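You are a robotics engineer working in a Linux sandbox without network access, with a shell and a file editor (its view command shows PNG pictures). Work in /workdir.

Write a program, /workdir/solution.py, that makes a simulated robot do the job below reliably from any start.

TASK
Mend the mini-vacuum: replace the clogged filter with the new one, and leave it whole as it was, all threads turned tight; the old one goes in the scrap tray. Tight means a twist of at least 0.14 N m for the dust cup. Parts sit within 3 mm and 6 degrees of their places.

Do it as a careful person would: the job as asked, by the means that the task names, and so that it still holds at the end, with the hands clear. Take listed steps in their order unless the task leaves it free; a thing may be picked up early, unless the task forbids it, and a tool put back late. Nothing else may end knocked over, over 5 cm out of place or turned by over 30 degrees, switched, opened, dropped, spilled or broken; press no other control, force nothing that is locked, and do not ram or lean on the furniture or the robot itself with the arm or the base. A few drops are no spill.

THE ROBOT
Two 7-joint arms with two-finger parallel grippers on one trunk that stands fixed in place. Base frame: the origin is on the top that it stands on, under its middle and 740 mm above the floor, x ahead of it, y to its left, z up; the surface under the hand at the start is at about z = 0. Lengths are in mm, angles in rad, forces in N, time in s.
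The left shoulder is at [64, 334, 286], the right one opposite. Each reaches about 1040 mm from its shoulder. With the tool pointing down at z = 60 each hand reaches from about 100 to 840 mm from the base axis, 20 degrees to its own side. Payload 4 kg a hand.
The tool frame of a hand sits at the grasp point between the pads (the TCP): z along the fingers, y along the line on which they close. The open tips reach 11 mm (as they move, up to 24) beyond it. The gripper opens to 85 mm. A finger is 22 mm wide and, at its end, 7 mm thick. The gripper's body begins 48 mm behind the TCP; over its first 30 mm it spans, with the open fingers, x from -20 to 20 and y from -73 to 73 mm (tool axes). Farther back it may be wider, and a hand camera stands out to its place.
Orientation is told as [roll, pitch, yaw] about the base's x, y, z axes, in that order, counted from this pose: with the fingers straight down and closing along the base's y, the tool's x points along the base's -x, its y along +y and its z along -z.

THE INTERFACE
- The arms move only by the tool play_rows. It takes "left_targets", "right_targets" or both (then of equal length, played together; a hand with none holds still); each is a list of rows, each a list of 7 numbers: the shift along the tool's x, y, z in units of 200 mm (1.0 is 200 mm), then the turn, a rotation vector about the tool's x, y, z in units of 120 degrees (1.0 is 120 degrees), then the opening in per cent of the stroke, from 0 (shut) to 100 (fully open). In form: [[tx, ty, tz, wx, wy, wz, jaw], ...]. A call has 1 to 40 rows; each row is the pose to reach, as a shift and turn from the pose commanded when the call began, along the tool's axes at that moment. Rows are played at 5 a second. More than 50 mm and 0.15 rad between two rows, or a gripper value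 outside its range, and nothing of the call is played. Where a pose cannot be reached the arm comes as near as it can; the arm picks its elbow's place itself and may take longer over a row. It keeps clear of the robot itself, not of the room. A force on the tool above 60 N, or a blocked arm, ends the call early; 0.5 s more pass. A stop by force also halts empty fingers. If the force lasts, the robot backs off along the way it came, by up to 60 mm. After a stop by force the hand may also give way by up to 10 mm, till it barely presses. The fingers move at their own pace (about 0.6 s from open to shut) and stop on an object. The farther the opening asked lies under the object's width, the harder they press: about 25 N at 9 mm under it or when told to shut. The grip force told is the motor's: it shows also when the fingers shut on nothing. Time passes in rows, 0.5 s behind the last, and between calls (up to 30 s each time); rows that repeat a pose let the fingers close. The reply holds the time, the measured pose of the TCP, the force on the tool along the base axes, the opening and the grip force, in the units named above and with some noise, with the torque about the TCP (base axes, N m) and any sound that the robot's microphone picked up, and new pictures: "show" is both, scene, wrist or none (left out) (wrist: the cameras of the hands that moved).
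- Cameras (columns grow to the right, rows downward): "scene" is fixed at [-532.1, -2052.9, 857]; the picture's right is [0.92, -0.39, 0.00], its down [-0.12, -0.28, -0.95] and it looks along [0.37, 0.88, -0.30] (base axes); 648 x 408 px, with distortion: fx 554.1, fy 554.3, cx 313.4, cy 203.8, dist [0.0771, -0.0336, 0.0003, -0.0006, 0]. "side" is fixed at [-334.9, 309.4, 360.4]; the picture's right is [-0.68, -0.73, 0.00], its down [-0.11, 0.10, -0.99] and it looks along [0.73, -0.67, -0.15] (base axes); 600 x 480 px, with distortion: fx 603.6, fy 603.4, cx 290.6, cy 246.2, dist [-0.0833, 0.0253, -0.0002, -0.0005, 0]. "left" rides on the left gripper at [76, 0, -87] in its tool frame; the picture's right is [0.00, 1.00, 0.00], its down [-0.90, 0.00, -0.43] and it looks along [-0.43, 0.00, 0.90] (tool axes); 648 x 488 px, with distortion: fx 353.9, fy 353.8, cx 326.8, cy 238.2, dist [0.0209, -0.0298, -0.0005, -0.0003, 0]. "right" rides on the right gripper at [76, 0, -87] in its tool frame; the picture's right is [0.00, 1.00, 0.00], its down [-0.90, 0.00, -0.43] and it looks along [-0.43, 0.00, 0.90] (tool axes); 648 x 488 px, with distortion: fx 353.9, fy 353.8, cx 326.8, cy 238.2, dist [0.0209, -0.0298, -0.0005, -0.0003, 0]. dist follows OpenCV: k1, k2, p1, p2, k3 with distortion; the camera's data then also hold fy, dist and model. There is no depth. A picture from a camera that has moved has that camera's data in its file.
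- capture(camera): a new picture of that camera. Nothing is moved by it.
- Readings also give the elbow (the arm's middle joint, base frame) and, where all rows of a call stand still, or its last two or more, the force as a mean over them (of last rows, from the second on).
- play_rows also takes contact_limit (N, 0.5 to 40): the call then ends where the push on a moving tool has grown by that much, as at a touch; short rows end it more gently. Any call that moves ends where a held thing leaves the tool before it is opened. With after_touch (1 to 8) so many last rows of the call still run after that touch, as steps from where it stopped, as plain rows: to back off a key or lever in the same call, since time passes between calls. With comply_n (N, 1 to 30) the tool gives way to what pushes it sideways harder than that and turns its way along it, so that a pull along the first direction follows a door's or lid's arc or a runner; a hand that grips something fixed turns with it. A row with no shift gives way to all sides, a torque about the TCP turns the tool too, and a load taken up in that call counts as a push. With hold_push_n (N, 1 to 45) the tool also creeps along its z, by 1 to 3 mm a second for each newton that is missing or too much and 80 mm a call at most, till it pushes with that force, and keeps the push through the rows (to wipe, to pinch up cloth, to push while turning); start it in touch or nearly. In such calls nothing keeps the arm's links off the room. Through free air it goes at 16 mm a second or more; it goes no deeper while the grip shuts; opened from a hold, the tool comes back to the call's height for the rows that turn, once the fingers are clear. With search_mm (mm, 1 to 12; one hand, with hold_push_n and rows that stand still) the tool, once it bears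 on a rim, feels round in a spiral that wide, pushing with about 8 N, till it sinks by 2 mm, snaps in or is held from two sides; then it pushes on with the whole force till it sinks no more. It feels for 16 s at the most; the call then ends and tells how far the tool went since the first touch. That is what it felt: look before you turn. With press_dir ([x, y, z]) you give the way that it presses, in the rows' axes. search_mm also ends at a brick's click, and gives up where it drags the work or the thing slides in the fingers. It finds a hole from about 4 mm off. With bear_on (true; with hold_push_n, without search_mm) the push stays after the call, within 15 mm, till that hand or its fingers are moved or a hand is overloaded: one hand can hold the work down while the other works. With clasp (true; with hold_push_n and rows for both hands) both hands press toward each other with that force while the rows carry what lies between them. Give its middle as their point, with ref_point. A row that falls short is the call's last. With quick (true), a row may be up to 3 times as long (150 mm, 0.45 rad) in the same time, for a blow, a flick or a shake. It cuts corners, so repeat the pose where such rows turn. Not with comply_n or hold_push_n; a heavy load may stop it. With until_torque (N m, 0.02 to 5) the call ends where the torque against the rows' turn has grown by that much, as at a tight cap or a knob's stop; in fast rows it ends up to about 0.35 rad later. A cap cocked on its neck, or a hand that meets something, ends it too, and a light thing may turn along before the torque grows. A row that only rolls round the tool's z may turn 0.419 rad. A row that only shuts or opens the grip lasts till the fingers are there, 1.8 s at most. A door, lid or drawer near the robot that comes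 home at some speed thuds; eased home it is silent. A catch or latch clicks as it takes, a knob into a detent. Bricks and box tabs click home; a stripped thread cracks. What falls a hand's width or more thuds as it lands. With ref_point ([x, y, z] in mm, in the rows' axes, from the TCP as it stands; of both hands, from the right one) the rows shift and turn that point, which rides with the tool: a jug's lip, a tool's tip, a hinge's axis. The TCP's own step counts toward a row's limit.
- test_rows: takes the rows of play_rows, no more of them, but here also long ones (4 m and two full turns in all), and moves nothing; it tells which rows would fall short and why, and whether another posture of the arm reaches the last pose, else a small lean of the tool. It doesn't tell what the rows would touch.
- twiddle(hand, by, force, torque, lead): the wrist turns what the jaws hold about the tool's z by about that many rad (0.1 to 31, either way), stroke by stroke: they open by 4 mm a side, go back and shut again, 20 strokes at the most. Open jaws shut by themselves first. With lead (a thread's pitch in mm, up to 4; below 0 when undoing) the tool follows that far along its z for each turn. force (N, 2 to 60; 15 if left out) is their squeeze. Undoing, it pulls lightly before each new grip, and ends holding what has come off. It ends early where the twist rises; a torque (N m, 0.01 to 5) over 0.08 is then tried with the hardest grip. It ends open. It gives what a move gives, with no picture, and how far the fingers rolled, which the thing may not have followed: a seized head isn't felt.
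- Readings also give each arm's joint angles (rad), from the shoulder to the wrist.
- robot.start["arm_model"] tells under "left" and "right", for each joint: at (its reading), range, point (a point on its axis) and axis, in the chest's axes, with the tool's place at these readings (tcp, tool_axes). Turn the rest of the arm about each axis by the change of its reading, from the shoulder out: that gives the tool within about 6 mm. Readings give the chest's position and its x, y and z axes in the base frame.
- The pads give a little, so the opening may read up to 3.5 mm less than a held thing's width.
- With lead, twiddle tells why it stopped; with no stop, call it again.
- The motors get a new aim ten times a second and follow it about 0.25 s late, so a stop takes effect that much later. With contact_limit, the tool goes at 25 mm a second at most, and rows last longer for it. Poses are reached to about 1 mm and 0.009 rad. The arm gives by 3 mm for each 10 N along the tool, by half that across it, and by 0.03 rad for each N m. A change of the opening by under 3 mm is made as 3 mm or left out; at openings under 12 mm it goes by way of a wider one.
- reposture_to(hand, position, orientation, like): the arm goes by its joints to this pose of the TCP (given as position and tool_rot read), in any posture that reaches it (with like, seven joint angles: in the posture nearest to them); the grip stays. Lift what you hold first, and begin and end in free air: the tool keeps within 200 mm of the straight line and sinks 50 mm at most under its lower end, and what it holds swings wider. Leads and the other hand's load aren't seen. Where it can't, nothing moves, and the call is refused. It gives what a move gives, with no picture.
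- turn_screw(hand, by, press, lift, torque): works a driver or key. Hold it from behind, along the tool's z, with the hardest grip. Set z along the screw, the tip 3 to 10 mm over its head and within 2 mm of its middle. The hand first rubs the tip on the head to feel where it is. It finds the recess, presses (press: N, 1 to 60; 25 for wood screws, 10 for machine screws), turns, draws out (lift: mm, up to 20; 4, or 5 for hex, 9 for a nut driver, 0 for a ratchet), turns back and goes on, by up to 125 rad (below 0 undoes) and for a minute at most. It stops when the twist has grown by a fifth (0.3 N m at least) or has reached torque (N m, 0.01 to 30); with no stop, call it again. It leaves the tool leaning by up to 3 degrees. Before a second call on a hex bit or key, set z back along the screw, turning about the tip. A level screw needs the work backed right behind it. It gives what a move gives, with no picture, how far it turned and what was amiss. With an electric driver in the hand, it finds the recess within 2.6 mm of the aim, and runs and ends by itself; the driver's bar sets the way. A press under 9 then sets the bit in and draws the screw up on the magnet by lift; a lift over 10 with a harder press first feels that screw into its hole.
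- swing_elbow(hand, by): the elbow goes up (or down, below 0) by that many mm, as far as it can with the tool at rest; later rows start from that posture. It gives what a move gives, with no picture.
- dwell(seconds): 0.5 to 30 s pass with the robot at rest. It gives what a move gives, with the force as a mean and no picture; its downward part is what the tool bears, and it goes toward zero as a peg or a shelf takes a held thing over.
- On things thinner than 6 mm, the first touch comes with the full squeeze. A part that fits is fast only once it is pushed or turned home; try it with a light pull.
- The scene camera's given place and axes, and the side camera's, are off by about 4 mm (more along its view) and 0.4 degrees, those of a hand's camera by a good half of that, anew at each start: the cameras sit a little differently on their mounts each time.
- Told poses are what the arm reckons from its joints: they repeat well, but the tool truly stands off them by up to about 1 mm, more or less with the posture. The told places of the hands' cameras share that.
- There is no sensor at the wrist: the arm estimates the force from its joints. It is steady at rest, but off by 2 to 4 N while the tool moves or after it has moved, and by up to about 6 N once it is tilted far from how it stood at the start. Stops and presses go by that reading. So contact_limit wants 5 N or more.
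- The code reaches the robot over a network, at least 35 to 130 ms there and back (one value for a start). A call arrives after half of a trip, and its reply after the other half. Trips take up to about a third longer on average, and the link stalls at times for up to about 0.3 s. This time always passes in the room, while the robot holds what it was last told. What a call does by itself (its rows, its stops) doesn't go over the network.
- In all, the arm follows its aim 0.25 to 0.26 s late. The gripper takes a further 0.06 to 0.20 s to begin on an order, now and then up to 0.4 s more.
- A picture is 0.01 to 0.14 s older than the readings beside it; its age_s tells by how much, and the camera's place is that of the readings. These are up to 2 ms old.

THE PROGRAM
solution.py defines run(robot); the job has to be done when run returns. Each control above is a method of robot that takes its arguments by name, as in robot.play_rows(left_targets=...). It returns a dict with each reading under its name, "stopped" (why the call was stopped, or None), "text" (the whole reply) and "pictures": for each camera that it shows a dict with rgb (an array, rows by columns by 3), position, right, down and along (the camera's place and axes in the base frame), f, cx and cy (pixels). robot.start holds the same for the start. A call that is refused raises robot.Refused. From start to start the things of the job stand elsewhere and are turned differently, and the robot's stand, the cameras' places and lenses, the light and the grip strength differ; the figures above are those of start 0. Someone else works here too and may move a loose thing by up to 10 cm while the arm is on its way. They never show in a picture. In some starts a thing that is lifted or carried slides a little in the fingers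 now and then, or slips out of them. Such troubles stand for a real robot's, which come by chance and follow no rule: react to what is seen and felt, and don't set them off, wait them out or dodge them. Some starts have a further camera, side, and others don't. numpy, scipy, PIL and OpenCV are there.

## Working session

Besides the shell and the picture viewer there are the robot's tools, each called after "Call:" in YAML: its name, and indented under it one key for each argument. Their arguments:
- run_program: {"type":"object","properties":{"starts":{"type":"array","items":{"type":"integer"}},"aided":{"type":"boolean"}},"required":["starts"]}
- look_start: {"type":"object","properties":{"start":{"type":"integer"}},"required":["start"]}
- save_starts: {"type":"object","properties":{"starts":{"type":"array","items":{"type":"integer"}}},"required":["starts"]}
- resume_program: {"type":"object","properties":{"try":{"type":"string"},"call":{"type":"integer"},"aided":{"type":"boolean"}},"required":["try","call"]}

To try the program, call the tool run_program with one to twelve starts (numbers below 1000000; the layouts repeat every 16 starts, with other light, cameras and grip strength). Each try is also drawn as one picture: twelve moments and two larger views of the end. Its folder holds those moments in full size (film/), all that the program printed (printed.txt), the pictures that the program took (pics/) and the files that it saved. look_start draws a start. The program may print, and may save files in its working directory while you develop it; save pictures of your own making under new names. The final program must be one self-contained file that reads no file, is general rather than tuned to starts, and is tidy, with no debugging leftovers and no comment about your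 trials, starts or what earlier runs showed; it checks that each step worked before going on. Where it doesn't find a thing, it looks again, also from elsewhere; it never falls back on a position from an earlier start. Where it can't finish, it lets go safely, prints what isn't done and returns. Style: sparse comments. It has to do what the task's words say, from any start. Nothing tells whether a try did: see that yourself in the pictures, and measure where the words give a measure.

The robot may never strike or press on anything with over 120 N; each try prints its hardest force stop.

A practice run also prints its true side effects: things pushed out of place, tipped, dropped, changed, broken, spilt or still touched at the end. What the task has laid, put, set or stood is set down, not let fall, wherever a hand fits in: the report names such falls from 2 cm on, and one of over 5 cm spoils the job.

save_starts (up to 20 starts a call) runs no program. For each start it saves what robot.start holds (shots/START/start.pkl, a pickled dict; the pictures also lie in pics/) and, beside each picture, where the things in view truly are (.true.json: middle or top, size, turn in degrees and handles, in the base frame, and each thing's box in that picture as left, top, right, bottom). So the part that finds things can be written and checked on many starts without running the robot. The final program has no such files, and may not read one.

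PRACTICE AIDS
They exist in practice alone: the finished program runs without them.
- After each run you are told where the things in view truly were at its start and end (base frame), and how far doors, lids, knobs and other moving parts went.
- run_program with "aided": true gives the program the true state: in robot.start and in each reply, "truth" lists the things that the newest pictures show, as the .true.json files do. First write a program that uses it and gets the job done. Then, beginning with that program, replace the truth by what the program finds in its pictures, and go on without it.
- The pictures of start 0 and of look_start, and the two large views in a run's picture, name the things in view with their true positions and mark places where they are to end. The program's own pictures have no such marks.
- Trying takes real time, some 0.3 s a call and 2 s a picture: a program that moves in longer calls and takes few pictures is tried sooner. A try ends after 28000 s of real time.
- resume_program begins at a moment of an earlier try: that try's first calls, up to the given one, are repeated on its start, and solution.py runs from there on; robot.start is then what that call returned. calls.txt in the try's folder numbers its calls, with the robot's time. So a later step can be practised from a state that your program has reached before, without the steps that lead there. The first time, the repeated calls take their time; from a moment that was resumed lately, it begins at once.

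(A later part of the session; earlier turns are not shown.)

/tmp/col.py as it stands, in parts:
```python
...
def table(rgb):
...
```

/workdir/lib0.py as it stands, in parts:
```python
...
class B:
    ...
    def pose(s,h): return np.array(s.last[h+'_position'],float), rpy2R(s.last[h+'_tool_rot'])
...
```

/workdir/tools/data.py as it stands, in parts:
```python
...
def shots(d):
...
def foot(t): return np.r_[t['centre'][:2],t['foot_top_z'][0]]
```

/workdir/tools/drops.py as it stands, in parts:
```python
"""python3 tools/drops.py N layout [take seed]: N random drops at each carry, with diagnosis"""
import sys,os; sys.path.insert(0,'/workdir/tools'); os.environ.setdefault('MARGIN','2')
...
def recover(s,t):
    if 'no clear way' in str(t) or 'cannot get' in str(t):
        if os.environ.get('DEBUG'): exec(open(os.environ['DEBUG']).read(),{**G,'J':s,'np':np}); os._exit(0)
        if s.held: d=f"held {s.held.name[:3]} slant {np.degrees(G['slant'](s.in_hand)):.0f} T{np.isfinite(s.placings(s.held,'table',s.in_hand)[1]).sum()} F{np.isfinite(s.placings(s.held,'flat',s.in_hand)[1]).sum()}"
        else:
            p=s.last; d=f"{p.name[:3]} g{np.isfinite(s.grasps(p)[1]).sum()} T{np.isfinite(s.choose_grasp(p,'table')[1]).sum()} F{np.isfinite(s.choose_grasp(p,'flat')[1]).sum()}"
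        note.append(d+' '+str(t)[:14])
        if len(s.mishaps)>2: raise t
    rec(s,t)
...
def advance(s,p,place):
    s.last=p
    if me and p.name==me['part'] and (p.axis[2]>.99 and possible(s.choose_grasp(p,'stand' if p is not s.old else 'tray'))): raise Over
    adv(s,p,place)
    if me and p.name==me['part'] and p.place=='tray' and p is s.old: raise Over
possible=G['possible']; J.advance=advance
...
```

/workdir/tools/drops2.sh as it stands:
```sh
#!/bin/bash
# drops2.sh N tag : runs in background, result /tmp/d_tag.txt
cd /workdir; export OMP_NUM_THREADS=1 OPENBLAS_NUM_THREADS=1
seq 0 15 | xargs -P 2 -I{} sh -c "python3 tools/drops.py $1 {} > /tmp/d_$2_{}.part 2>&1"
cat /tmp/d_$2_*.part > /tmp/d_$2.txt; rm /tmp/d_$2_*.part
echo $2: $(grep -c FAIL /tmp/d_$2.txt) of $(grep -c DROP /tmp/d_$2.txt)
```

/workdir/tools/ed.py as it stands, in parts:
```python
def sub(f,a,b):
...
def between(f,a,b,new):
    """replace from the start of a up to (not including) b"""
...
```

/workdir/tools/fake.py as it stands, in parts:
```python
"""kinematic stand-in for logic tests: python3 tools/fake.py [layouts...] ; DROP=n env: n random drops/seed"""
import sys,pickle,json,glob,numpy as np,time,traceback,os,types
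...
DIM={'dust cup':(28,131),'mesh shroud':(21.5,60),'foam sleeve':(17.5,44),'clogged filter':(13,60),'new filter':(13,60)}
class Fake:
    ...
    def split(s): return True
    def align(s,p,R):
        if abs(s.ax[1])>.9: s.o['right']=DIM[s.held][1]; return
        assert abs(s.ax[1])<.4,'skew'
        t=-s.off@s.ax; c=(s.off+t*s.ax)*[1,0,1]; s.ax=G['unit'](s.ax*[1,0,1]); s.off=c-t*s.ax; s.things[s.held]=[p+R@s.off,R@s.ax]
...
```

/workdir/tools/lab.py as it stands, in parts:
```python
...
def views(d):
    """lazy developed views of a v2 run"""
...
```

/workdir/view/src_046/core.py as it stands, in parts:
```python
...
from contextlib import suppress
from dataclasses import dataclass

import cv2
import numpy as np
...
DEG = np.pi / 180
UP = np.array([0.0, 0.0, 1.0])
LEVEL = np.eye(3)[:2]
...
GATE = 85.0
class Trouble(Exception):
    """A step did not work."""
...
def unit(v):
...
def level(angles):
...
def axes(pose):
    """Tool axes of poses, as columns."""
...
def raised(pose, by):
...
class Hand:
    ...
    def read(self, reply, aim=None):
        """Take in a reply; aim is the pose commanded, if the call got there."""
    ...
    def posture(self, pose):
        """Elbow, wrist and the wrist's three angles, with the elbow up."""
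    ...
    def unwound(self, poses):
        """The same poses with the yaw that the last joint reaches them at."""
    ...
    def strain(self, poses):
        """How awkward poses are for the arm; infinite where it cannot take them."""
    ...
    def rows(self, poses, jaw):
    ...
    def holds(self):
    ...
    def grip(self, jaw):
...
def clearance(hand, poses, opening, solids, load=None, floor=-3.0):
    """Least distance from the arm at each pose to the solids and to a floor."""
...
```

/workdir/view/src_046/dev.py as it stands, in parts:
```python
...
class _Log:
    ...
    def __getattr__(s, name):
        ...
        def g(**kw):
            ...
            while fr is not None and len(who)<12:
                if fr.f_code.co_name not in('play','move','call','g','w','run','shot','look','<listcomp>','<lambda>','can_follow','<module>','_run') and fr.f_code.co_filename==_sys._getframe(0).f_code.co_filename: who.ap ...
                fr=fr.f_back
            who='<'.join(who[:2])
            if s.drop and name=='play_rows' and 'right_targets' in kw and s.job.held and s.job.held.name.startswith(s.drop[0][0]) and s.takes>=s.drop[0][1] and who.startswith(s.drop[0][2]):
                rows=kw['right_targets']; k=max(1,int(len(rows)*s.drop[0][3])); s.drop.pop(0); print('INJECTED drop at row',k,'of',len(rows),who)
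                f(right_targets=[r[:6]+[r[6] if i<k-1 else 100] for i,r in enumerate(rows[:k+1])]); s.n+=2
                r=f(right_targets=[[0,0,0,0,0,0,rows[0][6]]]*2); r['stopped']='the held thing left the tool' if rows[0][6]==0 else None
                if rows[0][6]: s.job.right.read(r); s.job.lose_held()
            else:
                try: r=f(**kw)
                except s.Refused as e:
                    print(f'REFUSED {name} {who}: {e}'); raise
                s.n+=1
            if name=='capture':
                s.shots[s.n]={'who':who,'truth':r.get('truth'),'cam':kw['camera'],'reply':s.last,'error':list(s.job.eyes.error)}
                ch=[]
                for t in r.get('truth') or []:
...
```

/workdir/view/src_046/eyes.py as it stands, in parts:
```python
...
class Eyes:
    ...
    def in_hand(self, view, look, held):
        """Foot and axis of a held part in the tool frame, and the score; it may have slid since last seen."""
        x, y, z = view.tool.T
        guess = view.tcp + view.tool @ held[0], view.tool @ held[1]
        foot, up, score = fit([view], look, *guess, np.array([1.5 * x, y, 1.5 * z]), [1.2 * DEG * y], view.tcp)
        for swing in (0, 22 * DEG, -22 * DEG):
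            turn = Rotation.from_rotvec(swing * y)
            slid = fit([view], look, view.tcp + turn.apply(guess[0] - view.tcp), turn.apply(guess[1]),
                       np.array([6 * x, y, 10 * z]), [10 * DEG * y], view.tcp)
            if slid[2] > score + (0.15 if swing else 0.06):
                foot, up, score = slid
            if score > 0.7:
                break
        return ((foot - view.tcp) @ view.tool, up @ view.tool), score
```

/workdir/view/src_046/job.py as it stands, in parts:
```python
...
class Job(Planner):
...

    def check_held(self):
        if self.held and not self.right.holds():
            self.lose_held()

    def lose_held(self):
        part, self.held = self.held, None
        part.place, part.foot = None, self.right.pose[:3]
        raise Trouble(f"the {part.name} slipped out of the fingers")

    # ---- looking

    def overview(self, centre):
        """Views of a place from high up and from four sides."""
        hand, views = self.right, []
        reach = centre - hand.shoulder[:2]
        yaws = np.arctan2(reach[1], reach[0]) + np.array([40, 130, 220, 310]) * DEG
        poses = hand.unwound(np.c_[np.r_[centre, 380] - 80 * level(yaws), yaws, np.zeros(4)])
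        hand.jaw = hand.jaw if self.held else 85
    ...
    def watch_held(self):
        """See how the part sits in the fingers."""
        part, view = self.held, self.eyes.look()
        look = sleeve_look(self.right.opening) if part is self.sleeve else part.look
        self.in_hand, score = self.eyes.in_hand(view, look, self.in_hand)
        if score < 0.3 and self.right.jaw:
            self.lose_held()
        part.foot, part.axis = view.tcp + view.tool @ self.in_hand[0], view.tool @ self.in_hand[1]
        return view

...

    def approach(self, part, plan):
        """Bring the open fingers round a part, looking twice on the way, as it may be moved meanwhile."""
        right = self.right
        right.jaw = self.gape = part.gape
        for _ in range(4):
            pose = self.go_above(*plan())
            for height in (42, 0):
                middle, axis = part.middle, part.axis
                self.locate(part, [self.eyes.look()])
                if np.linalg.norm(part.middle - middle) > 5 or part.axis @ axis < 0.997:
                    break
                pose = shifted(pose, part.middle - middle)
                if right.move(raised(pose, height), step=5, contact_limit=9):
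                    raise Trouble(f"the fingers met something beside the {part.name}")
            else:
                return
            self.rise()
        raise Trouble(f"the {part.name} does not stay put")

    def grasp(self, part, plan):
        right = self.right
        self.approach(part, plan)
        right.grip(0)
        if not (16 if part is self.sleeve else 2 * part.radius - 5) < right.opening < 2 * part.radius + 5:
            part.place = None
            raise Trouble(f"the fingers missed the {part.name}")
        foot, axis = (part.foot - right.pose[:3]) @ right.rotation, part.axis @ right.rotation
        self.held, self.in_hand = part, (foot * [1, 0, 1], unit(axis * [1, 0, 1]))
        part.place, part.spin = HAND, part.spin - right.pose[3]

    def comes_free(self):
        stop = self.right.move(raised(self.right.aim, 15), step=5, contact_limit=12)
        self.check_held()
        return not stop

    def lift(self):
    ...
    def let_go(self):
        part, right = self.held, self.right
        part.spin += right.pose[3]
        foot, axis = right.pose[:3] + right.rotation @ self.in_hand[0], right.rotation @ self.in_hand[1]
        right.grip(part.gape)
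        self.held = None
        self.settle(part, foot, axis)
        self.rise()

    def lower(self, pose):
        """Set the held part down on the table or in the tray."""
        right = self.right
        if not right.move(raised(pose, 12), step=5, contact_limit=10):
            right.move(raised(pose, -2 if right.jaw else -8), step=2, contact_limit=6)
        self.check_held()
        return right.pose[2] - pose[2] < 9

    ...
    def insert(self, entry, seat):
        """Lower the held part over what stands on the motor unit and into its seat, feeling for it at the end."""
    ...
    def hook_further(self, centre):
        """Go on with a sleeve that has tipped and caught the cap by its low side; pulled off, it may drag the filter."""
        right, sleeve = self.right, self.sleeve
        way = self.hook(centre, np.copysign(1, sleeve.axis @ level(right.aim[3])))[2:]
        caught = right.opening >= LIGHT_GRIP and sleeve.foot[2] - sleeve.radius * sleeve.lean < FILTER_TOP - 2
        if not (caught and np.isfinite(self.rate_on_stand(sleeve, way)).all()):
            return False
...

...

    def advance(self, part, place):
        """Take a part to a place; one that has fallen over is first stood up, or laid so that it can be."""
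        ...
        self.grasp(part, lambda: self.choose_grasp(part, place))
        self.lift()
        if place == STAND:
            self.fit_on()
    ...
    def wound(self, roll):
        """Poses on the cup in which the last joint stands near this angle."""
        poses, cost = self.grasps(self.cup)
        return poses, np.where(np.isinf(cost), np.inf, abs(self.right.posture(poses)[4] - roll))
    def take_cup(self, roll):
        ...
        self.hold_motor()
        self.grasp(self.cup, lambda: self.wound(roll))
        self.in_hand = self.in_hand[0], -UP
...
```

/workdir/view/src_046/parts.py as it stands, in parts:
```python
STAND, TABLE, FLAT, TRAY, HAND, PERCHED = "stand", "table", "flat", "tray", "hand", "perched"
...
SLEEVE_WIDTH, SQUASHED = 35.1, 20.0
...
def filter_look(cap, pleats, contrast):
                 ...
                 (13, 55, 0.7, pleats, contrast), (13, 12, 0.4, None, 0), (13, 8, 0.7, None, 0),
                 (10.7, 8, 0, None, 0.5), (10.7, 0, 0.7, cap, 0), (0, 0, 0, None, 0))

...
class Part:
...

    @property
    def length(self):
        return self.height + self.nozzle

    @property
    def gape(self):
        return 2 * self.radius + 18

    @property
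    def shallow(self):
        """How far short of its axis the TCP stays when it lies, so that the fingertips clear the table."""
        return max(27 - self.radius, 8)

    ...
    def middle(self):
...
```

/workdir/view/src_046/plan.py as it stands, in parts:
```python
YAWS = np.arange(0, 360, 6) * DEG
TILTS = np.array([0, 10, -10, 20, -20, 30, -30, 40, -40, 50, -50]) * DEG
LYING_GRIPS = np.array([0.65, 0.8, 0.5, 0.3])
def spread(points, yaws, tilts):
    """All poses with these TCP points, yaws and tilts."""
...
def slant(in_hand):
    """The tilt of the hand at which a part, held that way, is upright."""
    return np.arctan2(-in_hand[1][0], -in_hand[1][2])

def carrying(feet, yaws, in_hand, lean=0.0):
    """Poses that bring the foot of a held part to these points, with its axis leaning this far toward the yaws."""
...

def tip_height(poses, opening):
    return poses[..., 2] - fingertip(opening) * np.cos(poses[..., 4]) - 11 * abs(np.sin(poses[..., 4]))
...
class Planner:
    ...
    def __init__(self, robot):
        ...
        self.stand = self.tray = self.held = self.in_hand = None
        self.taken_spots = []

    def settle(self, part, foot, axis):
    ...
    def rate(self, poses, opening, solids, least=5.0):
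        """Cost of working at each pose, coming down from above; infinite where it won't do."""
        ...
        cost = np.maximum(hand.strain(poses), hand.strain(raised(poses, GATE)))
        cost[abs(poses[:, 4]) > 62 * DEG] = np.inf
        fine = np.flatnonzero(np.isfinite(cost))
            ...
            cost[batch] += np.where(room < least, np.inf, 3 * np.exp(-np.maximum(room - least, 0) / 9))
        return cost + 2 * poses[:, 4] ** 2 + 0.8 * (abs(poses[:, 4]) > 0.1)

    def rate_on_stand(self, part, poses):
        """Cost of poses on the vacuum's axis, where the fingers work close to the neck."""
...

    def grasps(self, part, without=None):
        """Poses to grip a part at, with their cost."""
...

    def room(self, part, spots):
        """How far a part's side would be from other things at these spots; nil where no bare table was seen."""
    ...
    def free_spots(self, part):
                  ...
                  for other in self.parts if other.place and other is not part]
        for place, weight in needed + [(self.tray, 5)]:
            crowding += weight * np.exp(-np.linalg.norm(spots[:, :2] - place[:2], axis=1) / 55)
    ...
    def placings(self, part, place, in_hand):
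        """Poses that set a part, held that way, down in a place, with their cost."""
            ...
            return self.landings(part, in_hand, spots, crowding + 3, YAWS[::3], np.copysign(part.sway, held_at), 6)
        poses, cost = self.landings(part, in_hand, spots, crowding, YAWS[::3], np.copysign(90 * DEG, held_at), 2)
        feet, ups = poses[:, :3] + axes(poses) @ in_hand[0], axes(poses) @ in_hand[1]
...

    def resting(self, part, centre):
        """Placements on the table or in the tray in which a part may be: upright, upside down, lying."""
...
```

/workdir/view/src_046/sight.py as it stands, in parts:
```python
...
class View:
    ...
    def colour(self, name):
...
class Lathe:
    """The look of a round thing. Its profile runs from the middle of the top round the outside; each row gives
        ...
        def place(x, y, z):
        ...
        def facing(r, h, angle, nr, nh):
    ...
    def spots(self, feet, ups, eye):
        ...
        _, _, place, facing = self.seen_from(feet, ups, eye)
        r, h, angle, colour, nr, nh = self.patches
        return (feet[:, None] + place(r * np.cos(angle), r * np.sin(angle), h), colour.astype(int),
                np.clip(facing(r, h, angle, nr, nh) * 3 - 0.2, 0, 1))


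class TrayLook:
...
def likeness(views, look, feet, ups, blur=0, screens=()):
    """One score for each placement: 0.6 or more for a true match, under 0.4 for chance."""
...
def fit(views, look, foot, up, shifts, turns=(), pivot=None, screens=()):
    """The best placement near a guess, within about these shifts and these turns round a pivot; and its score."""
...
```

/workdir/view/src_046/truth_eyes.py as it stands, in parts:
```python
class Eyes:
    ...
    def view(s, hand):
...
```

View /workdir/view/a.png

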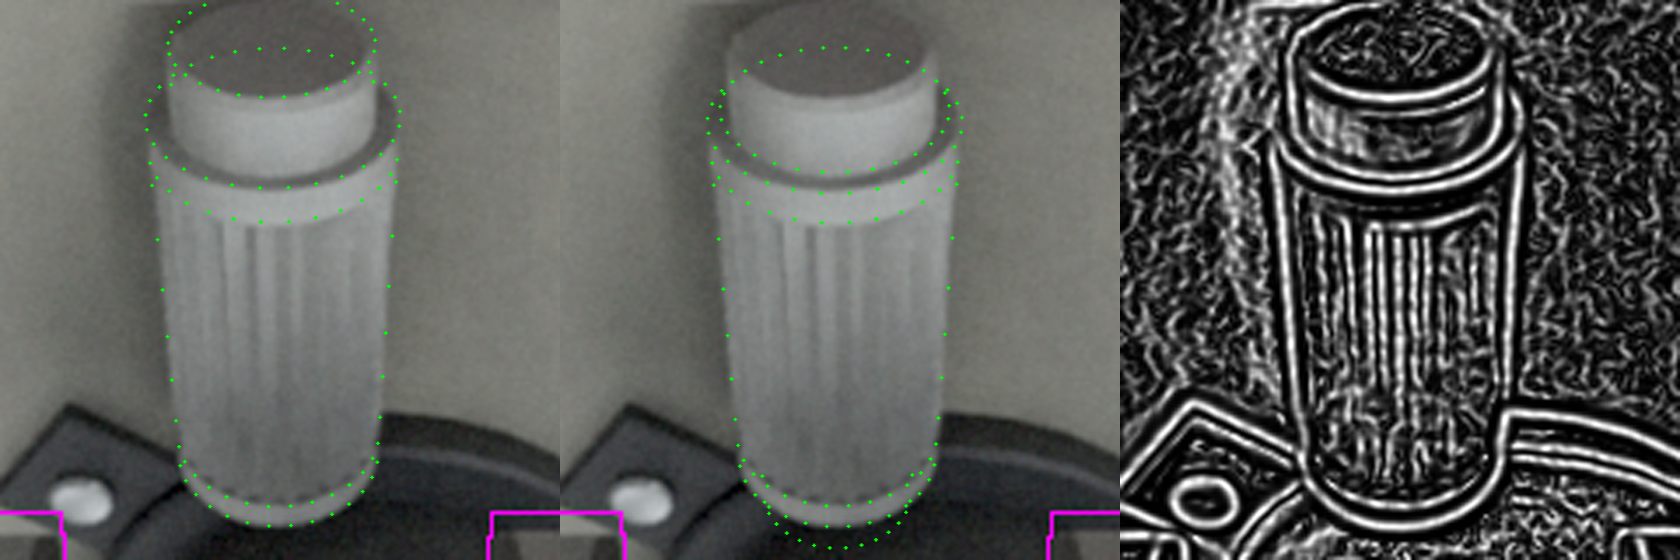

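```bash
cd /workdir && cat > /tmp/a.py <<'E'
import sys,re,glob; sys.path.insert(0,'/workdir/tools')
from lab import *
class L2(Lathe):
    def spots(s,feet,ups,eye):
        p,c,w=Lathe.spots(s,feet,ups,eye); nh=s.patches[5]
        return p,c,w*np.where(abs(nh)>.9,np.clip(2*nh*ups[:,2:],0.2,1),1)
def fl(cap,pleats,contrast,j=0,k=.4):
    return L2((0, 60, 0, cap, 0), (11.7, 60, 1, None, 0), (13.1, 58.6, 0.7, None, 0),
                 (13, 55, 0.7, pleats, contrast), (13, 12, 0.4, None, 0), (13, 8, 0.7, None, 0),
                 (10.5, 8, j, None, 0.5), (10.5, 1, k, None,0),(9.5, 0, 1, cap, 0), (0, 0, 0, None, 0))
U=[]
for d in sorted(glob.glob('runs/03[89]_start*')+glob.glob('runs/04[06]_start*')):
    if not os.path.exists(d+'/shots.json'): continue
    try: S,V=views('/workdir/'+d)
    except Exception: continue
    for nm,args in (('new filter',("white","pale",.7)),('clogged filter',("tan","brown",1))):
        looks=[filter_look(*args),fl(*args),fl(*args,.5),fl(*args,.5,0)]
        T=lambda i:np.array([t for t in S[i]['truth'] if t['name']==nm][0]['centre'],float)
        if nm[0]=='n' and d[5:8] in('040','046'):
            try:
                c=[t for s in S[:4] for t in s['truth'] if t['name']==nm][0]['centre']; vs=[V(i) for i in range(4)]
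                U.append([fit(vs,lk,np.r_[c[:2],0],UP,4*LEVEL)[2] for lk in looks])
            except IndexError: pass
        idx=[i for i,s in enumerate(S) if any(t['name']==nm and abs(t.get('tilt',0)-90)<3 and t['centre'][2]<20 for t in s['truth'] or [])]
        if not idx: continue
        ov=[i for i in idx if 'overview' in S[i]['who']][:4]; cl=[i for i in idx if 'approach' in S[i]['who'] and np.linalg.norm(T(i)[:2]-S[i]['reply']['right_position'][:2])<30][:2]
        for grp in ([ov] if len(ov)>2 else [])+[[i] for i in cl]:
            vs=[V(i) for i in grp]; c=T(grp[-1]); W=level(np.arange(0,360,4)*DEG); o=[]
            a=W[np.argmax(np.max([likeness(vs,looks[1],c+k*W-30*W,W,1.5) for k in (-1,0,1)],0))]
            for lk in looks:
                f,b,s=fit(vs,lk,c-30*a,a,6*LEVEL,[.12*UP],c); e=f+30*b-c; r=fit(vs,lk,c+30*a,-a,6*LEVEL,[.12*UP],c)[2]
                o.append(f'{s:.2f} r{r:.2f} {e@a:4.1f}')
            print(d[5:],nm[:3],len(grp),' | '.join(o),flush=True)
U=np.array(U); print(len(U),U.mean(0),U.min(0))
E
timeout 560 python3 /tmp/a.py 2>&1 | head -60
```

```text
039_start220 clo 4 0.36 r0.29  0.1 | 0.39 r0.32  0.0 | 0.36 r0.31 -0.0 | 0.36 r0.30  0.1
039_start224 clo 4 0.56 r0.48 -0.5 | 0.58 r0.50 -0.5 | 0.54 r0.50 -0.6 | 0.55 r0.51 -0.4
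039_start224 clo 1 0.45 r0.62 -0.9 | 0.71 r0.64 -1.0 | 0.67 r0.60 -1.0 | 0.67 r0.62 -1.0
039_start224 clo 1 0.41 r0.59 -1.0 | 0.68 r0.61 -1.0 | 0.64 r0.58 -1.0 | 0.64 r0.59 -1.0
039_start229 new 4 0.34 r0.35 -3.5 | 0.39 r0.38 -2.5 | 0.40 r0.39 -1.2 | 0.40 r0.40 -2.5
039_start230 new 4 0.31 r0.26  1.0 | 0.43 r0.35  0.7 | 0.40 r0.33  0.7 | 0.40 r0.31  0.8
046_start404 new 4 0.42 r0.45 -0.4 | 0.48 r0.45 -1.0 | 0.51 r0.45 -0.4 | 0.50 r0.46 -0.4
046_start405 new 4 0.48 r0.39  1.0 | 0.53 r0.46  0.9 | 0.50 r0.43  0.9 | 0.50 r0.41  1.0
046_start405 new 1 0.42 r0.59  7.8 | 0.58 r0.62  0.1 | 0.58 r0.59  0.1 | 0.60 r0.61  0.1
046_start405 new 1 0.44 r0.59  7.6 | 0.57 r0.61  0.1 | 0.55 r0.58  0.1 | 0.57 r0.61  0.1
046_start407 clo 4 0.41 r0.40 -0.9 | 0.48 r0.40 -1.0 | 0.45 r0.41 -0.9 | 0.45 r0.42 -0.9
046_start410 clo 4 0.50 r0.43  0.4 | 0.53 r0.39  0.1 | 0.49 r0.38  0.2 | 0.50 r0.38  0.2
24 [0.78 0.79 0.76 0.78] [0.7  0.71 0.69 0.7 ]
```

```bash
cd /workdir && cat tools/ed.py && python3 - <<'E'
import sys; sys.path.insert(0,'tools')
from ed import *
sub('sight','''        r, h, angle, colour, nr, nh = self.patches
        return (feet[:, None] + place(r * np.cos(angle), r * np.sin(angle), h), colour.astype(int),
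                np.clip(facing(r, h, angle, nr, nh) * 3 - 0.2, 0, 1))''','''        r, h, angle, colour, nr, nh = self.patches
        # An end face that looks sideways takes its hue from the table.
        trust = np.where(abs(nh) > 0.9, np.clip(2 * nh * ups[:, 2:], 0.2, 1), 1)
        return (feet[:, None] + place(r * np.cos(angle), r * np.sin(angle), h), colour.astype(int),
                trust * np.clip(facing(r, h, angle, nr, nh) * 3 - 0.2, 0, 1))''')
sub('parts','''(10.7, 8, 0, None, 0.5), (10.7, 0, 0.7, cap, 0), (0, 0, 0, None, 0))''','''(10.5, 8, 0, None, 0.5), (10.5, 1, 0.4, None, 0), (9.5, 0, 1, cap, 0), (0, 0, 0, None, 0))''')
sub('parts','''    @property
    def shallow(self):''','''    @property
    def grips(self):
        """Ways to take it, the surest first: how wide the fingers open, and whether they go round its ends."""
        by_ends = [(self.length + 12, True)] if self.lean > 0.97 and self.length < 70 else []
        return [(self.gape, False), (2 * self.radius + 9, False)] + by_ends

    def gape_for(self, in_hand):
        """How wide the fingers open to let go of it."""
        return max(self.gape, self.length * abs(in_hand[1][1]) + 12)

    @property
    def shallow(self):''')
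sub('plan','''    """The tilt of the hand at which a part, held that way, is upright."""
    return np.arctan2(-in_hand[1][0], -in_hand[1][2])''','''    """The tilt of the hand at which a part, held that way, is upright; nil for one held by its ends."""
    return np.arctan2(-in_hand[1][0], 1e-6 - in_hand[1][2])''')
sub('plan','''        self.taken_spots = []
''','''        self.taken_spots, self.awkward_spots, self.standing_cost = [], [], {}
''')
between('plan','''        cost[abs(poses[:, 4]) > 62 * DEG] = np.inf''','''        return cost + 2 * poses[:, 4] ** 2''','''        room = np.where(np.isfinite(cost) & (abs(poses[:, 4]) < 76 * DEG), np.inf, -np.inf)
        for up in (0, 40, GATE):
            fine = np.flatnonzero(room >= least)
            for batch in np.array_split(fine, len(fine) // 300 + 1):
                here = clearance(hand, raised(poses[batch], up), opening, solids, floor=-2 - least)
                room[batch] = np.minimum(room[batch], here)
        cost += np.where(room < least, np.inf, 3 * np.exp(-np.maximum(room - least, 0) / 9))
''')
E
sed -n '/def rate(/,/def rate_on_stand/p' src/plan.py
```

```text
def sub(f,a,b):
    f='/workdir/src/'+f+'.py'; s=open(f).read(); assert s.count(a)==1,(f,s.count(a),a); open(f,'w').write(s.replace(a,b))
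def between(f,a,b,new):
    """replace from the start of a up to (not including) b"""
    f='/workdir/src/'+f+'.py'; s=open(f).read(); assert s.count(a)==1,(f,s.count(a),a); i=s.index(a); j=s.index(b,i+1); open(f,'w').write(s[:i]+new+s[j:])
    def rate(self, poses, opening, solids, least=5.0):
        """Cost of working at each pose, coming down from above; infinite where it won't do."""
        hand = self.right
        cost = np.maximum(hand.strain(poses), hand.strain(raised(poses, GATE)))
        room = np.where(np.isfinite(cost) & (abs(poses[:, 4]) < 76 * DEG), np.inf, -np.inf)
        for up in (0, 40, GATE):
            fine = np.flatnonzero(room >= least)
            for batch in np.array_split(fine, len(fine) // 300 + 1):
                here = clearance(hand, raised(poses[batch], up), opening, solids, floor=-2 - least)
                room[batch] = np.minimum(room[batch], here)
        cost += np.where(room < least, np.inf, 3 * np.exp(-np.maximum(room - least, 0) / 9))
        return cost + 2 * poses[:, 4] ** 2 + 0.8 * (abs(poses[:, 4]) > 0.1)

    def rate_on_stand(self, part, poses):
```

```bash
cd /workdir && python3 - <<'E'
import sys; sys.path.insert(0,'tools')
from ed import *
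sub('plan','''def tip_height(poses, opening):''','''def gripped(part, poses, by_ends):
    """Foot and axis of a part in the tool frame, once the fingers at these poses have centred and squared it."""
    tools = axes(poses)
    ups = unit(part.axis @ tools * ([0, 1, 0] if by_ends else [1, 0, 1]))
    middles = np.einsum("...ij,...i->...j", tools, part.middle - poses[..., :3]) * [1, 0, 1]
    return middles - part.length / 2 * ups, ups


def tip_height(poses, opening):''')
between('plan','''    def grasps(self, part, without=None):''','''    def room(self, part, spots):''','''    def grasps(self, part, gape, by_ends=False):
        """Poses to grip a part at, with their cost."""
        rise, heading = part.axis[2], np.arctan2(part.axis[1], part.axis[0])
        if by_ends:
            skews, alongs = [90, 90], [part.length / 2]
        elif abs(rise) > 0.6:
            skews, alongs = [0, 0], [part.grip if rise > 0 else part.height - part.grip]
        else:
            skews, alongs = [0, 0, 18, 18, -18, -18] if abs(rise) < 0.2 else [0, 0], part.height * LYING_GRIPS
        yaws = YAWS if abs(rise) > 0.99 else heading + np.multiply(skews, DEG) + np.pi * np.arange(len(skews))
        tilts = [0] if part is self.cup and part.place == STAND else TILTS
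        poses = spread(part.foot + np.outer(alongs, part.axis), yaws, tilts)
        extra = np.repeat(np.arange(len(alongs)), len(yaws) * len(tilts))
        back = -axes(poses)[:, :, 2]
        aside = np.c_[unit(back - (back @ part.axis)[:, None] * part.axis), np.zeros((len(poses), 2))]
        if rise > 0.6:
            steep = poses[:, 4] > 0.5
            poses = np.vstack([poses, (poses + 7 * aside)[steep], (poses + 12 * aside)[steep]])
            extra = np.r_[extra, extra[steep] + 1.5, extra[steep] + 5]
        else:
            poses, extra = poses + part.shallow * aside, extra + 8 * abs(axes(poses)[:, :, 1] @ part.axis)
        poses = self.right.unwound(poses)
        if np.linalg.norm(part.middle[:2] - self.stand) < 25:
            cost = self.rate_on_stand(part, poses)
        else:
            solids = self.solids(self.right, [part])
            cost = self.rate(poses, gape, solids, least=5 if rise > 0.99 and gape == part.gape else 0)
            shut = part.length if by_ends else SQUASHED if part is self.sleeve else 2 * part.radius
            cost[clearance(self.right, poses, shut, solids, floor=-np.inf) < 0] = np.inf
        return poses, np.where(clearance(self.right, poses, gape, part.solids()) > 0, cost + extra, np.inf)

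''')
sub('plan','''        for place, weight in needed + [(self.tray, 5)]:''','''        for place, weight in needed + [(self.tray, 5)] + [(spot, 12) for spot in self.awkward_spots]:''')
between('plan','''        poses, cost = self.landings(part, in_hand, spots, crowding, YAWS[::3], np.copysign(90 * DEG, held_at), 2)''','''    def resting(self, part, centre):''','''        lean = 0.0 if abs(in_hand[1][1]) > 0.5 else np.copysign(90 * DEG, held_at)
        poses, cost = self.landings(part, in_hand, spots, crowding, YAWS[::3], lean, 2)
        poses, cost = poses[np.isfinite(cost)], cost[np.isfinite(cost)]
        feet, ups = poses[:, :3] + axes(poses) @ in_hand[0], axes(poses) @ in_hand[1]
        if len(cost):
            anywhere = part is self.held or part.axis[2] < -0.6 and abs(held_at) > 105 * DEG
            cost += np.minimum(self.rate_lying(part, feet, ups), 30 if anywhere else np.inf)
            for reach in (part.radius / 2, part.length - part.radius / 2):
                cost[self.room(part, feet + reach * ups - part.radius * UP) < 5] = np.inf
        return poses, cost

    def landings(self, part, in_hand, spots, extra, yaws, lean, least):
        """Poses that rest a held part on these spots with this lean, with their cost."""
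        poses = carrying(np.repeat(spots, len(yaws), 0), np.tile(yaws, len(spots)), in_hand, lean)
        ups = axes(poses) @ in_hand[1]
        middles = part.radius * np.hypot(ups[:, 0], ups[:, 1]) + part.length / 2 * abs(ups[:, 2])
        poses[:, :3] += middles[:, None] * UP - part.length / 2 * ups
        poses = self.right.unwound(poses)
        cost = self.rate(poses, part.gape_for(in_hand), self.solids(self.right, [part]), least)
        return poses, cost + np.repeat(extra, len(yaws))

    def rate_lying(self, part, feet, ups):
        """Cost of standing a part up from where it would lie."""
        cost, solids = np.full(len(feet), np.inf), self.solids(self.right, [part])
        along = part.height * LYING_GRIPS[0]
        for tilt in TILTS[abs(TILTS) > 15 * DEG]:
            turn = np.pi * (tilt > 0)
            if tilt not in self.standing_cost:
                up, _, above = axes(np.r_[0, 0, 0, turn, tilt])
                plan = self.placings(part, TABLE, (-part.shallow * above - along * up, up))
                self.standing_cost[tilt] = plan[1].min(initial=np.inf)
            if np.isfinite(self.standing_cost[tilt]):
                yaws = np.arctan2(ups[:, 1], ups[:, 0]) + turn
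                poses = self.right.unwound(np.c_[feet + along * ups + part.shallow * UP, yaws, 0 * yaws + tilt])
                cost = np.minimum(cost, self.standing_cost[tilt] + self.rate(poses, part.gape, solids))
        return cost

    def choose_grasp(self, part, place, gape, by_ends):
        """Grasps with their cost, which includes that of setting the part down in its next place."""
        poses, cost = self.grasps(part, gape, by_ends)
        feet, ups = gripped(part, poses, by_ends)
        coarse = np.c_[feet / 4, ups * 12].round().astype(int)
        kinds = np.unique(coarse, axis=0, return_inverse=True)[1].ravel()
        total, tried = np.full(len(poses), np.inf), set()
        for i in np.argsort(cost):
            if np.isinf(cost[i]) or np.isfinite(total).any() and cost[i] > cost[total.argmin()] + 1.5:
                break
            if kinds[i] not in tried:
                tried.add(kinds[i])
                same = kinds == kinds[i]
                total[same] = cost[same] + self.placings(part, place, (feet[i], ups[i]))[1].min(initial=np.inf)
        return poses, total

    def next_step(self, part, goal):
        """The next place for a part on its way to a goal and the grip for that, or None. One that has fallen over is
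        first stood up, or laid so that it can be. The sleeve's ends are alike, so either may become its foot."""
        self.standing_cost = {}
        places = [goal, TABLE] if part.axis[2] > 0.6 else [TRAY] * (goal == TRAY) + [TABLE, FLAT]
        ends = [(part.foot, part.axis)]
        if part is self.sleeve and part.lean > 0.8:
            ends.append((part.foot + part.height * part.axis, -part.axis))
        for place, (gape, by_ends), end in product(dict.fromkeys(places), part.grips, ends):
            part.foot, part.axis = end
            if not (by_ends and place == TABLE) and possible(self.choose_grasp(part, place, gape, by_ends)):
                return place, gape, by_ends
        return None

    def blocker(self, part, goal):
        """The part that has to be moved before this one can be, and its next step."""
        others = [other for other in self.parts if other.place == TABLE and other is not part]
        for other in sorted(others, key=lambda other: np.linalg.norm(other.middle - part.middle)):
            other.place = None
            freed = self.next_step(part, goal)
            other.place = TABLE
            step = freed and self.next_step(other, TABLE)
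            if step:
                return other, step
        part.place = None
        raise Trouble(f"the hand cannot get at the {part.name}")

''')
sub('core','from dataclasses import dataclass\n','from dataclasses import dataclass\nfrom itertools import product\n')

sub('job','''            self.lose_held()

    def lose_held(self):
        part, self.held = self.held, None
        part.place, part.foot = None, self.right.pose[:3]
        raise Trouble(f"the {part.name} slipped out of the fingers")
''','''            self.lose_held()
        if self.held is self.cup and self.right.opening < 45 and np.linalg.norm(self.in_hand[0]) < 110:
            self.in_hand = self.in_hand[0] - self.cup.nozzle * self.in_hand[1], self.in_hand[1]
            raise Trouble("the dust cup has slid down to its nozzle")

    def lose_held(self):
        part, self.held = self.held, None
        part.place, part.foot = None, self.right.pose[:3]
        raise Trouble(f"the {part.name} slipped out of the fingers")
''')
sub('job','''    def approach(self, part, plan):''','''    def approach(self, part, plan, gape):''')
sub('job','''self.gape = part.gape''','''self.gape = gape''')
between('job','''    def grasp(self, part, plan):''','''    def comes_free(self):''','''    def grasp(self, part, plan, gape, by_ends=False):
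        right, width = self.right, part.length if by_ends else 2 * part.radius
        self.approach(part, plan, gape)
        if not (16 if part is self.sleeve else width - 5) < right.grip(0) < width + 5:
            part.place = None
            raise Trouble(f"the fingers missed the {part.name}")
        self.held, self.in_hand = part, gripped(part, right.pose, by_ends)
        part.place, part.spin = HAND, part.spin - right.pose[3]

''')
sub('job','''        right.grip(part.gape)
        self.held = None''','''        self.gape = part.gape_for(self.in_hand)
        right.grip(self.gape)
        self.held = None''')
sub('job','raised(pose, -2 if right.jaw else -8)','raised(pose, -8)')
between('job','''    def advance(self, part, place):''','''        self.lift()
        if place == STAND''','''    def advance(self, part, goal):
        """Take a part to its goal, or a step toward it."""
        step = self.next_step(part, goal)
        if step is None:
            part, step = self.blocker(part, goal)
        place, *grip = step
        if part.place == TABLE and place in (TABLE, FLAT):
            self.awkward_spots.append(part.middle)
        self.grasp(part, lambda: self.choose_grasp(part, place, *grip), *grip)
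''')
sub('job','poses, cost = self.grasps(self.cup)','poses, cost = self.grasps(self.cup, self.cup.gape)')
sub('job','self.grasp(self.cup, lambda: self.wound(roll))','self.grasp(self.cup, lambda: self.wound(roll), self.cup.gape)')
sub('job','''has tipped and caught the cap by its low side; pulled off, it may drag the filter.''','''has tipped and caught the cap by its low side; pulled off, it drags the filter.''')

s=open('tools/drops.py').read()
s=s.replace("""d=f"{p.name[:3]} g{np.isfinite(s.grasps(p)[1]).sum()} T{np.isfinite(s.choose_grasp(p,'table')[1]).sum()} F{np.isfinite(s.choose_grasp(p,'flat')[1]).sum()}\"""","""d=f"{p.name[:3]} g{[int(np.isfinite(s.grasps(p,*g)[1]).sum()) for g in p.grips]}\"""")
s=s.replace("possible(s.choose_grasp(p,'stand' if p is not s.old else 'tray'))","possible(s.choose_grasp(p,'stand' if p is not s.old else 'tray',p.gape,False))")
s=s.replace("if len(s.mishaps)>2: raise t","if len(note)>(1 if 'clear' in str(t) else 0): raise t")
open('tools/drops.py','w').write(s)
s=open('tools/fake.py').read()
s=s.replace("if abs(s.ax[1])>.9: s.o['right']=DIM[s.held][1]; return","if abs(s.ax[1])>.9: s.o['right']=DIM[s.held][1]; s.log[-1]+='E'; return")
open('tools/fake.py','w').write(s)
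E
grep -h "^   held" runs/04[06]_start*/log.txt runs/038*/log.txt | python3 -c "
import sys,re,collections,numpy as np
A=collections.defaultdict(list)
for l in sys.stdin:
    m=re.match(r'   held (\w+ \w+) ([0-9. -]+) in',l)
    if m: A[m[1]].append(max(map(float,m[2].split())))
for k,v in A.items(): print(k,len(v),np.sort(v)[:8],np.median(v))
"; time python3 tools/fake.py 0 5 | cut -c1-400
```

```text
dust cup 146 [0.24 0.28 0.3  0.36 0.45 0.54 0.54 0.56] 0.64
mesh shroud 142 [0.35 0.38 0.38 0.39 0.4  0.4  0.42 0.43] 0.59
foam sleeve 191 [0.76 0.76 0.77 0.77 0.78 0.81 0.81 0.82] 0.96
clogged filter 66 [0.64 0.72 0.72 0.73 0.73 0.73 0.74 0.74] 0.8
new filter 81 [0.37 0.39 0.43 0.52 0.54 0.55 0.55 0.55] 0.65
0 [230.0, -200.0] 6s T347  t:dus66 p:dus12 t:dus63 p:dus(136,-44)144 t:mes-144 p:mes(122,82)-108 t:foa-144 p:foa(-60,96)-90 t:clo-144/10 p:clo(44,-144)168/10 t:new(-86,-163)162/40 p:new-144/40 t:foa(-60,96)-102 p:foa-144 t:mes(122,82)-114 p:mes-144 t:dus(136,-44)-162 p:dus-9 t:dus6 p:dus63 t:dus-48 
5 [280.0, -200.0] 6s T353  t:dus60 p:dus5 t:dus56 p:dus(136,-44)144 t:mes-150 p:mes(122,82)-108 t:foa-150 p:foa(-60,96)-90 t:clo-150 p:clo(97,-164)-144 t:new(-115,-36)-90/30 p:new-156/30 t:foa(-60,96)-102 p:foa-150 t:mes(122,82)-114 p:mes-150 t:dus(136,-44)-168 p:dus-21 t:dus-0 p:dus56 t:dus-56 
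real	0m12.938s
user	0m12.079s
sys	0m0.900s
```

```bash
cd /workdir && python3 - <<'E'
import sys; sys.path.insert(0,'tools')
from ed import *
sub('job','''        self.in_hand, score = self.eyes.in_hand(view, look, self.in_hand)
        if score < 0.3 and self.right.jaw:
            self.lose_held()
''','''        self.in_hand = self.eyes.in_hand(view, look, self.in_hand)
''')
sub('eyes','''"""Foot and axis of a held part in the tool frame, and the score; it may have slid since last seen."""''','''"""Foot and axis of a held part in the tool frame; it may have slid since it was last seen."""''')
sub('eyes','''        return ((foot - view.tcp) @ view.tool, up @ view.tool), score''','''        return (foot - view.tcp) @ view.tool, up @ view.tool''')
between('job','''    def check_held(self):''','''    # ---- looking''','''    def check_held(self):
        part = self.held
        if part and not self.right.holds():
            self.held, part.place, part.foot = None, None, self.right.pose[:3]
            raise Trouble(f"the {part.name} slipped out of the fingers")
        if part is self.cup and self.right.opening < 45 and np.linalg.norm(self.in_hand[0]) < 110:
            self.in_hand = self.in_hand[0] - part.nozzle * self.in_hand[1], self.in_hand[1]
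            raise Trouble("the dust cup has slid down to its nozzle")

''')
sub('dev',"""                if rows[0][6]: s.job.right.read(r); s.job.lose_held()
""","")
E
time bash tools/drops2.sh 1 v2; grep FAIL /tmp/d_v2.txt | sed -E "s/FAIL Trouble.*//" | cut -c1-200 | head -40
```

```text
v2: 33 of 128
1 3 0 4s mes DROP(129,-6,5) t:mes(138,-5)-174_ || held mes slant -90 T2 F706 there is no cl 
1 6 0 2s new DROP(40,93,-2) t:new(57,90)159/30_ || held new slant -60 T1 F150 there is no cl 
1 7 0 3s foa DROP(29,87,71) t:foa(31,93)-109_ || held foa slant -90 T2 F479 there is no cl 
1 8 0 7s mes DROP(153,-11,141) t:mes(146,-5)-38_ || held mes slant -90 T2 F733 there is no cl 
11 2 0 1s dus DROP(177,-84,84) || dus g[0, 0] the hand canno 
11 4 0 1s foa DROP(-84,131,-164) || foa g[0, 0, 0] the hand canno 
12 4 0 4s foa DROP(-90,70,115) t:foa(-92,76)-65_ || held foa slant -90 T1 F472 there is no cl 
13 8 0 11s mes DROP(-164,19,inv) t:mes(-157,24)-144/50 p:mes(143,44)-54/-40_ t:mes(136,54)-54_ || held mes slant -90 T1 F407 there is no cl 
14 6 0 7s new DROP(-133,-26,-5) t:foa(136,-30)-162 p:foa(-32,96)-108 t:new(-133,-17)-95/40_E p:new(122,12)-126_ t:new(122,12)144/20_ || held new slant -70 T1 F329 there is no cl 
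14 7 0 5s foa DROP(168,17,152) t:foa(162,20)-27_ || held foa slant -90 T2 F442 there is no cl 
15 6 0 12s new DROP(-67,-133,inv) t:foa(-60,96)-96/10 p:foa(-172,82)-108/10 t:foa(-172,82)-168/30 p:foa(-158,-16)-126/30 t:foa(-158,-16)-120/30 p:foa(-4,-170)-144/30 t:new(-55,-139)156/20 || held new 
15 7 0 7s foa DROP(-113,112,0) t:foa(-113,112)-90_E p:foa(-74,82)-108_ t:foa(-68,80)162_ || held foa slant -90 T2 F119 there is no cl 
15 8 0 6s mes DROP(94,53,-98) t:mes(93,44)82_ || held mes slant -90 T2 F218 there is no cl 
2 3 0 7s mes DROP(136,7,-129) t:mes(136,7)51_ || held mes slant -90 T3 F696 there is no cl 
2 4 0 3s foa DROP(148,-29,19) t:foa(154,-26)-142_ || held foa slant -90 T2 F309 there is no cl 
2 5 0 1s clo DROP(-69,-79,-99) || clo g[0, 0, 0] the hand canno 
2 6 0 2s new DROP(-170,77,32) t:new(-170,77)-147/20_ || held new slant -70 T1 F190 there is no cl 
2 7 0 3s foa DROP(133,-45,-143) t:foa(127,-49)37_ || held foa slant -90 T2 F334 there is no cl 
3 3 0 4s mes DROP(102,53,64) t:mes(102,53)-116_ || held mes slant -90 T1 F398 there is no cl 
3 5 0 1s clo DROP(-93,-198,-58) || clo g[0, 0, 0] the hand canno 
3 7 0 5s foa DROP(127,3,-94) t:foa(127,-4)67_ || held foa slant -90 T2 F115 there is no cl 
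4 6 0 2s new DROP(-121,116,inv) t:new(-116,129)-108/20 || held new slant -160 T0 F1 there is no cl 
5 4 0 5s foa DROP(-79,79,-95) t:foa(-78,85)-96/20_ || held foa slant -70 T1 F426 there is no cl 
5 7 0 4s foa DROP(-115,43,-32) t:foa(-120,47)-50/20_ || held foa slant -70 T1 F418 there is no cl 
5 9 0 0s dus DROP(98,-68,5) || dus g[0, 0] the hand canno 
6 5 0 1s clo DROP(137,-220,-172) || clo g[0, 0, 0] the hand canno 
6 8 0 5s mes DROP(57,102,38) t:mes(65,107)-124_ || held mes slant -90 T1 F698 there is no cl 
6 9 0 0s dus DROP(175,22,84) || dus g[0, 0] the hand canno 
8 3 0 6s mes DROP(169,34,-54) t:mes(169,34)143_ || held mes slant -90 T4 F337 there is no cl 
8 4 0 6s foa DROP(-167,132,-85) t:foa(-164,132)-175/20_E p:foa(52,82)-108_ t:foa(58,80)162_ || held foa slant -90 T2 F229 there is no cl 
9 2 0 1s dus DROP(178,20,94) || dus g[0, 0] the hand canno 
9 3 0 5s mes DROP(42,79,168) t:mes(42,79)7_ || held mes slant -90 T4 F187 there is no cl 
9 8 0 9s mes DROP(117,0,153) t:mes(117,0)-27_ || held mes slant -90 T4 F465 there is no cl 
real	4m39.587s
user	7m53.419s
sys	0m38.634s
```

```bash
cd /workdir && cat > /tmp/dbg.py <<'E'
h=J.right; P,c=J.placings(J.held,TABLE,J.in_hand); print('start',(h.aim/[1,1,1,DEG,DEG]).round(),J.stand)
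for i in np.flatnonzero(np.isfinite(c)):
    p=P[i]; print((p/[1,1,1,DEG,DEG]).round(),c[i].round(1))
    for up in (0,85,130,200):
        q=raised(p,up); e,w,sw,b,r=h.posture(q); print('   ',up,'span',np.linalg.norm(w-h.shoulder).round(),'sw',sw.round(2),'bend',b.round(2),'roll',r.round(2),h.strain(q).round(1))
    for aside in (0,):
        g=raised(p,85)
        for t in (0,-20,-40,-60): q=raised(p,150); q[4]=t*DEG; e,w,sw,b,r=h.posture(q); print('     tilt',t,'span',np.linalg.norm(w-h.shoulder).round(),'sw',sw.round(2),'bend',b.round(2),'roll',r.round(2),h.strain(q).round(1))
E
for a in "1 3 0" "1 6 0" "5 4 0"; do DEBUG=/tmp/dbg.py python3 tools/drops.py 1 $a 2>&1 | head -10; done
```

```text
1 3 0 1s mes DROP(129,-6,5) t:mes(138,-5)-174_ || FAIL TypeError('sequence item 1: expected str instance, numpy.ndarray found')Traceback (most recent call last):
  File "sol", line 1514, in arrange
  File "/workdir/tools/drops.py", line 19, in advance
    adv(s,p,place)
    ~~~^^^^^^^^^^^
  File "sol", line 1483, in advance
  File "sol", line 1447, in put
  File "sol", line 1109, in go_above
sol.Trouble: there is no clear way for the right hand

1 6 0 1s new DROP(40,93,-2) t:new(57,90)159/30_ || FAIL TypeError('sequence item 1: expected str instance, numpy.ndarray found')Traceback (most recent call last):
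  File "sol", line 1514, in arrange
  File "/workdir/tools/drops.py", line 19, in advance
    adv(s,p,place)
    ~~~^^^^^^^^^^^
  File "sol", line 1483, in advance
  File "sol", line 1447, in put
  File "sol", line 1109, in go_above
sol.Trouble: there is no clear way for the right hand

5 4 0 2s foa DROP(-79,79,-95) t:foa(-78,85)-96/20_ || FAIL TypeError('sequence item 1: expected str instance, numpy.ndarray found')Traceback (most recent call last):
  File "sol", line 1514, in arrange
  File "/workdir/tools/drops.py", line 19, in advance
    adv(s,p,place)
    ~~~^^^^^^^^^^^
  File "sol", line 1483, in advance
  File "sol", line 1447, in put
  File "sol", line 1109, in go_above
sol.Trouble: there is no clear way for the right hand
```

```bash
cd /workdir && sed -i "s/{\*\*G,'J':s,'np':np}); os._exit(0)/{**G,'J':s,'np':np,'print':print}); sys.stdout.flush(); os._exit(0)/" tools/drops.py; for a in "1 3 0" "1 6 0" "5 4 0"; do DEBUG=/tmp/dbg.py python3 tools/drops.py 1 $a 2>&1 | head -10; done
```

```text
start [ 418. -205.  115.  186.    0.] [ 280. -200.]
[ 131. -120.   45.  558.  -75.] 13.9
    0 span 292.0 sw 1.0 bend 0.97 roll 2.68 3.2
    85 span 255.0 sw 0.92 bend 1.06 roll 2.83 4.9
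    130 span 246.0 sw 0.87 bend 1.15 roll 2.96 inf
    200 span 247.0 sw 0.8 bend 1.34 roll 3.18 inf
     tilt 0 span 312.0 sw 0.0 bend 0.87 roll 5.35 inf
     tilt -20 span 269.0 sw 0.47 bend 0.81 roll 4.53 inf
     tilt -40 span 240.0 sw 0.79 bend 0.98 roll 3.74 inf
     tilt -60 span 233.0 sw 0.86 bend 1.12 roll 3.25 inf
start [ 337. -110.  112.  159.   30.] [ 280. -200.]
[ 417. -142.   49.  162.  -60.] 9.6
    0 span 301.0 sw 1.43 bend 1.07 roll -0.23 1.0
    85 span 290.0 sw 1.57 bend 1.05 roll 0.06 1.2
    130 span 293.0 sw 1.48 bend 1.05 roll -2.89 inf
    200 span 313.0 sw 1.32 bend 1.09 roll -2.58 3.3
     tilt 0 span 461.0 sw 0.0 bend 0.98 roll -0.8 0.1
     tilt -20 span 395.0 sw 0.44 bend 0.73 roll -1.34 0.3
     tilt -40 span 336.0 sw 1.08 bend 0.76 roll -2.17 1.6
     tilt -60 span 297.0 sw 1.43 bend 1.06 roll -2.81 4.2
start [ 202. -115.  112.  264.   20.] [ 280. -200.]
[ 127. -107.   29.  558.  -70.] 15.4
    0 span 291.0 sw 1.1 bend 0.94 roll 2.66 3.3
    85 span 257.0 sw 0.99 bend 1.02 roll 2.85 5.0
    130 span 249.0 sw 0.93 bend 1.1 roll 2.98 inf
    200 span 253.0 sw 0.84 bend 1.29 roll 3.23 inf
     tilt 0 span 308.0 sw 0.0 bend 0.8 roll 5.32 inf
     tilt -20 span 267.0 sw 0.51 bend 0.74 roll 4.46 inf
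     tilt -40 span 241.0 sw 0.85 bend 0.92 roll 3.68 inf
     tilt -60 span 239.0 sw 0.91 bend 1.08 roll 3.2 inf
```

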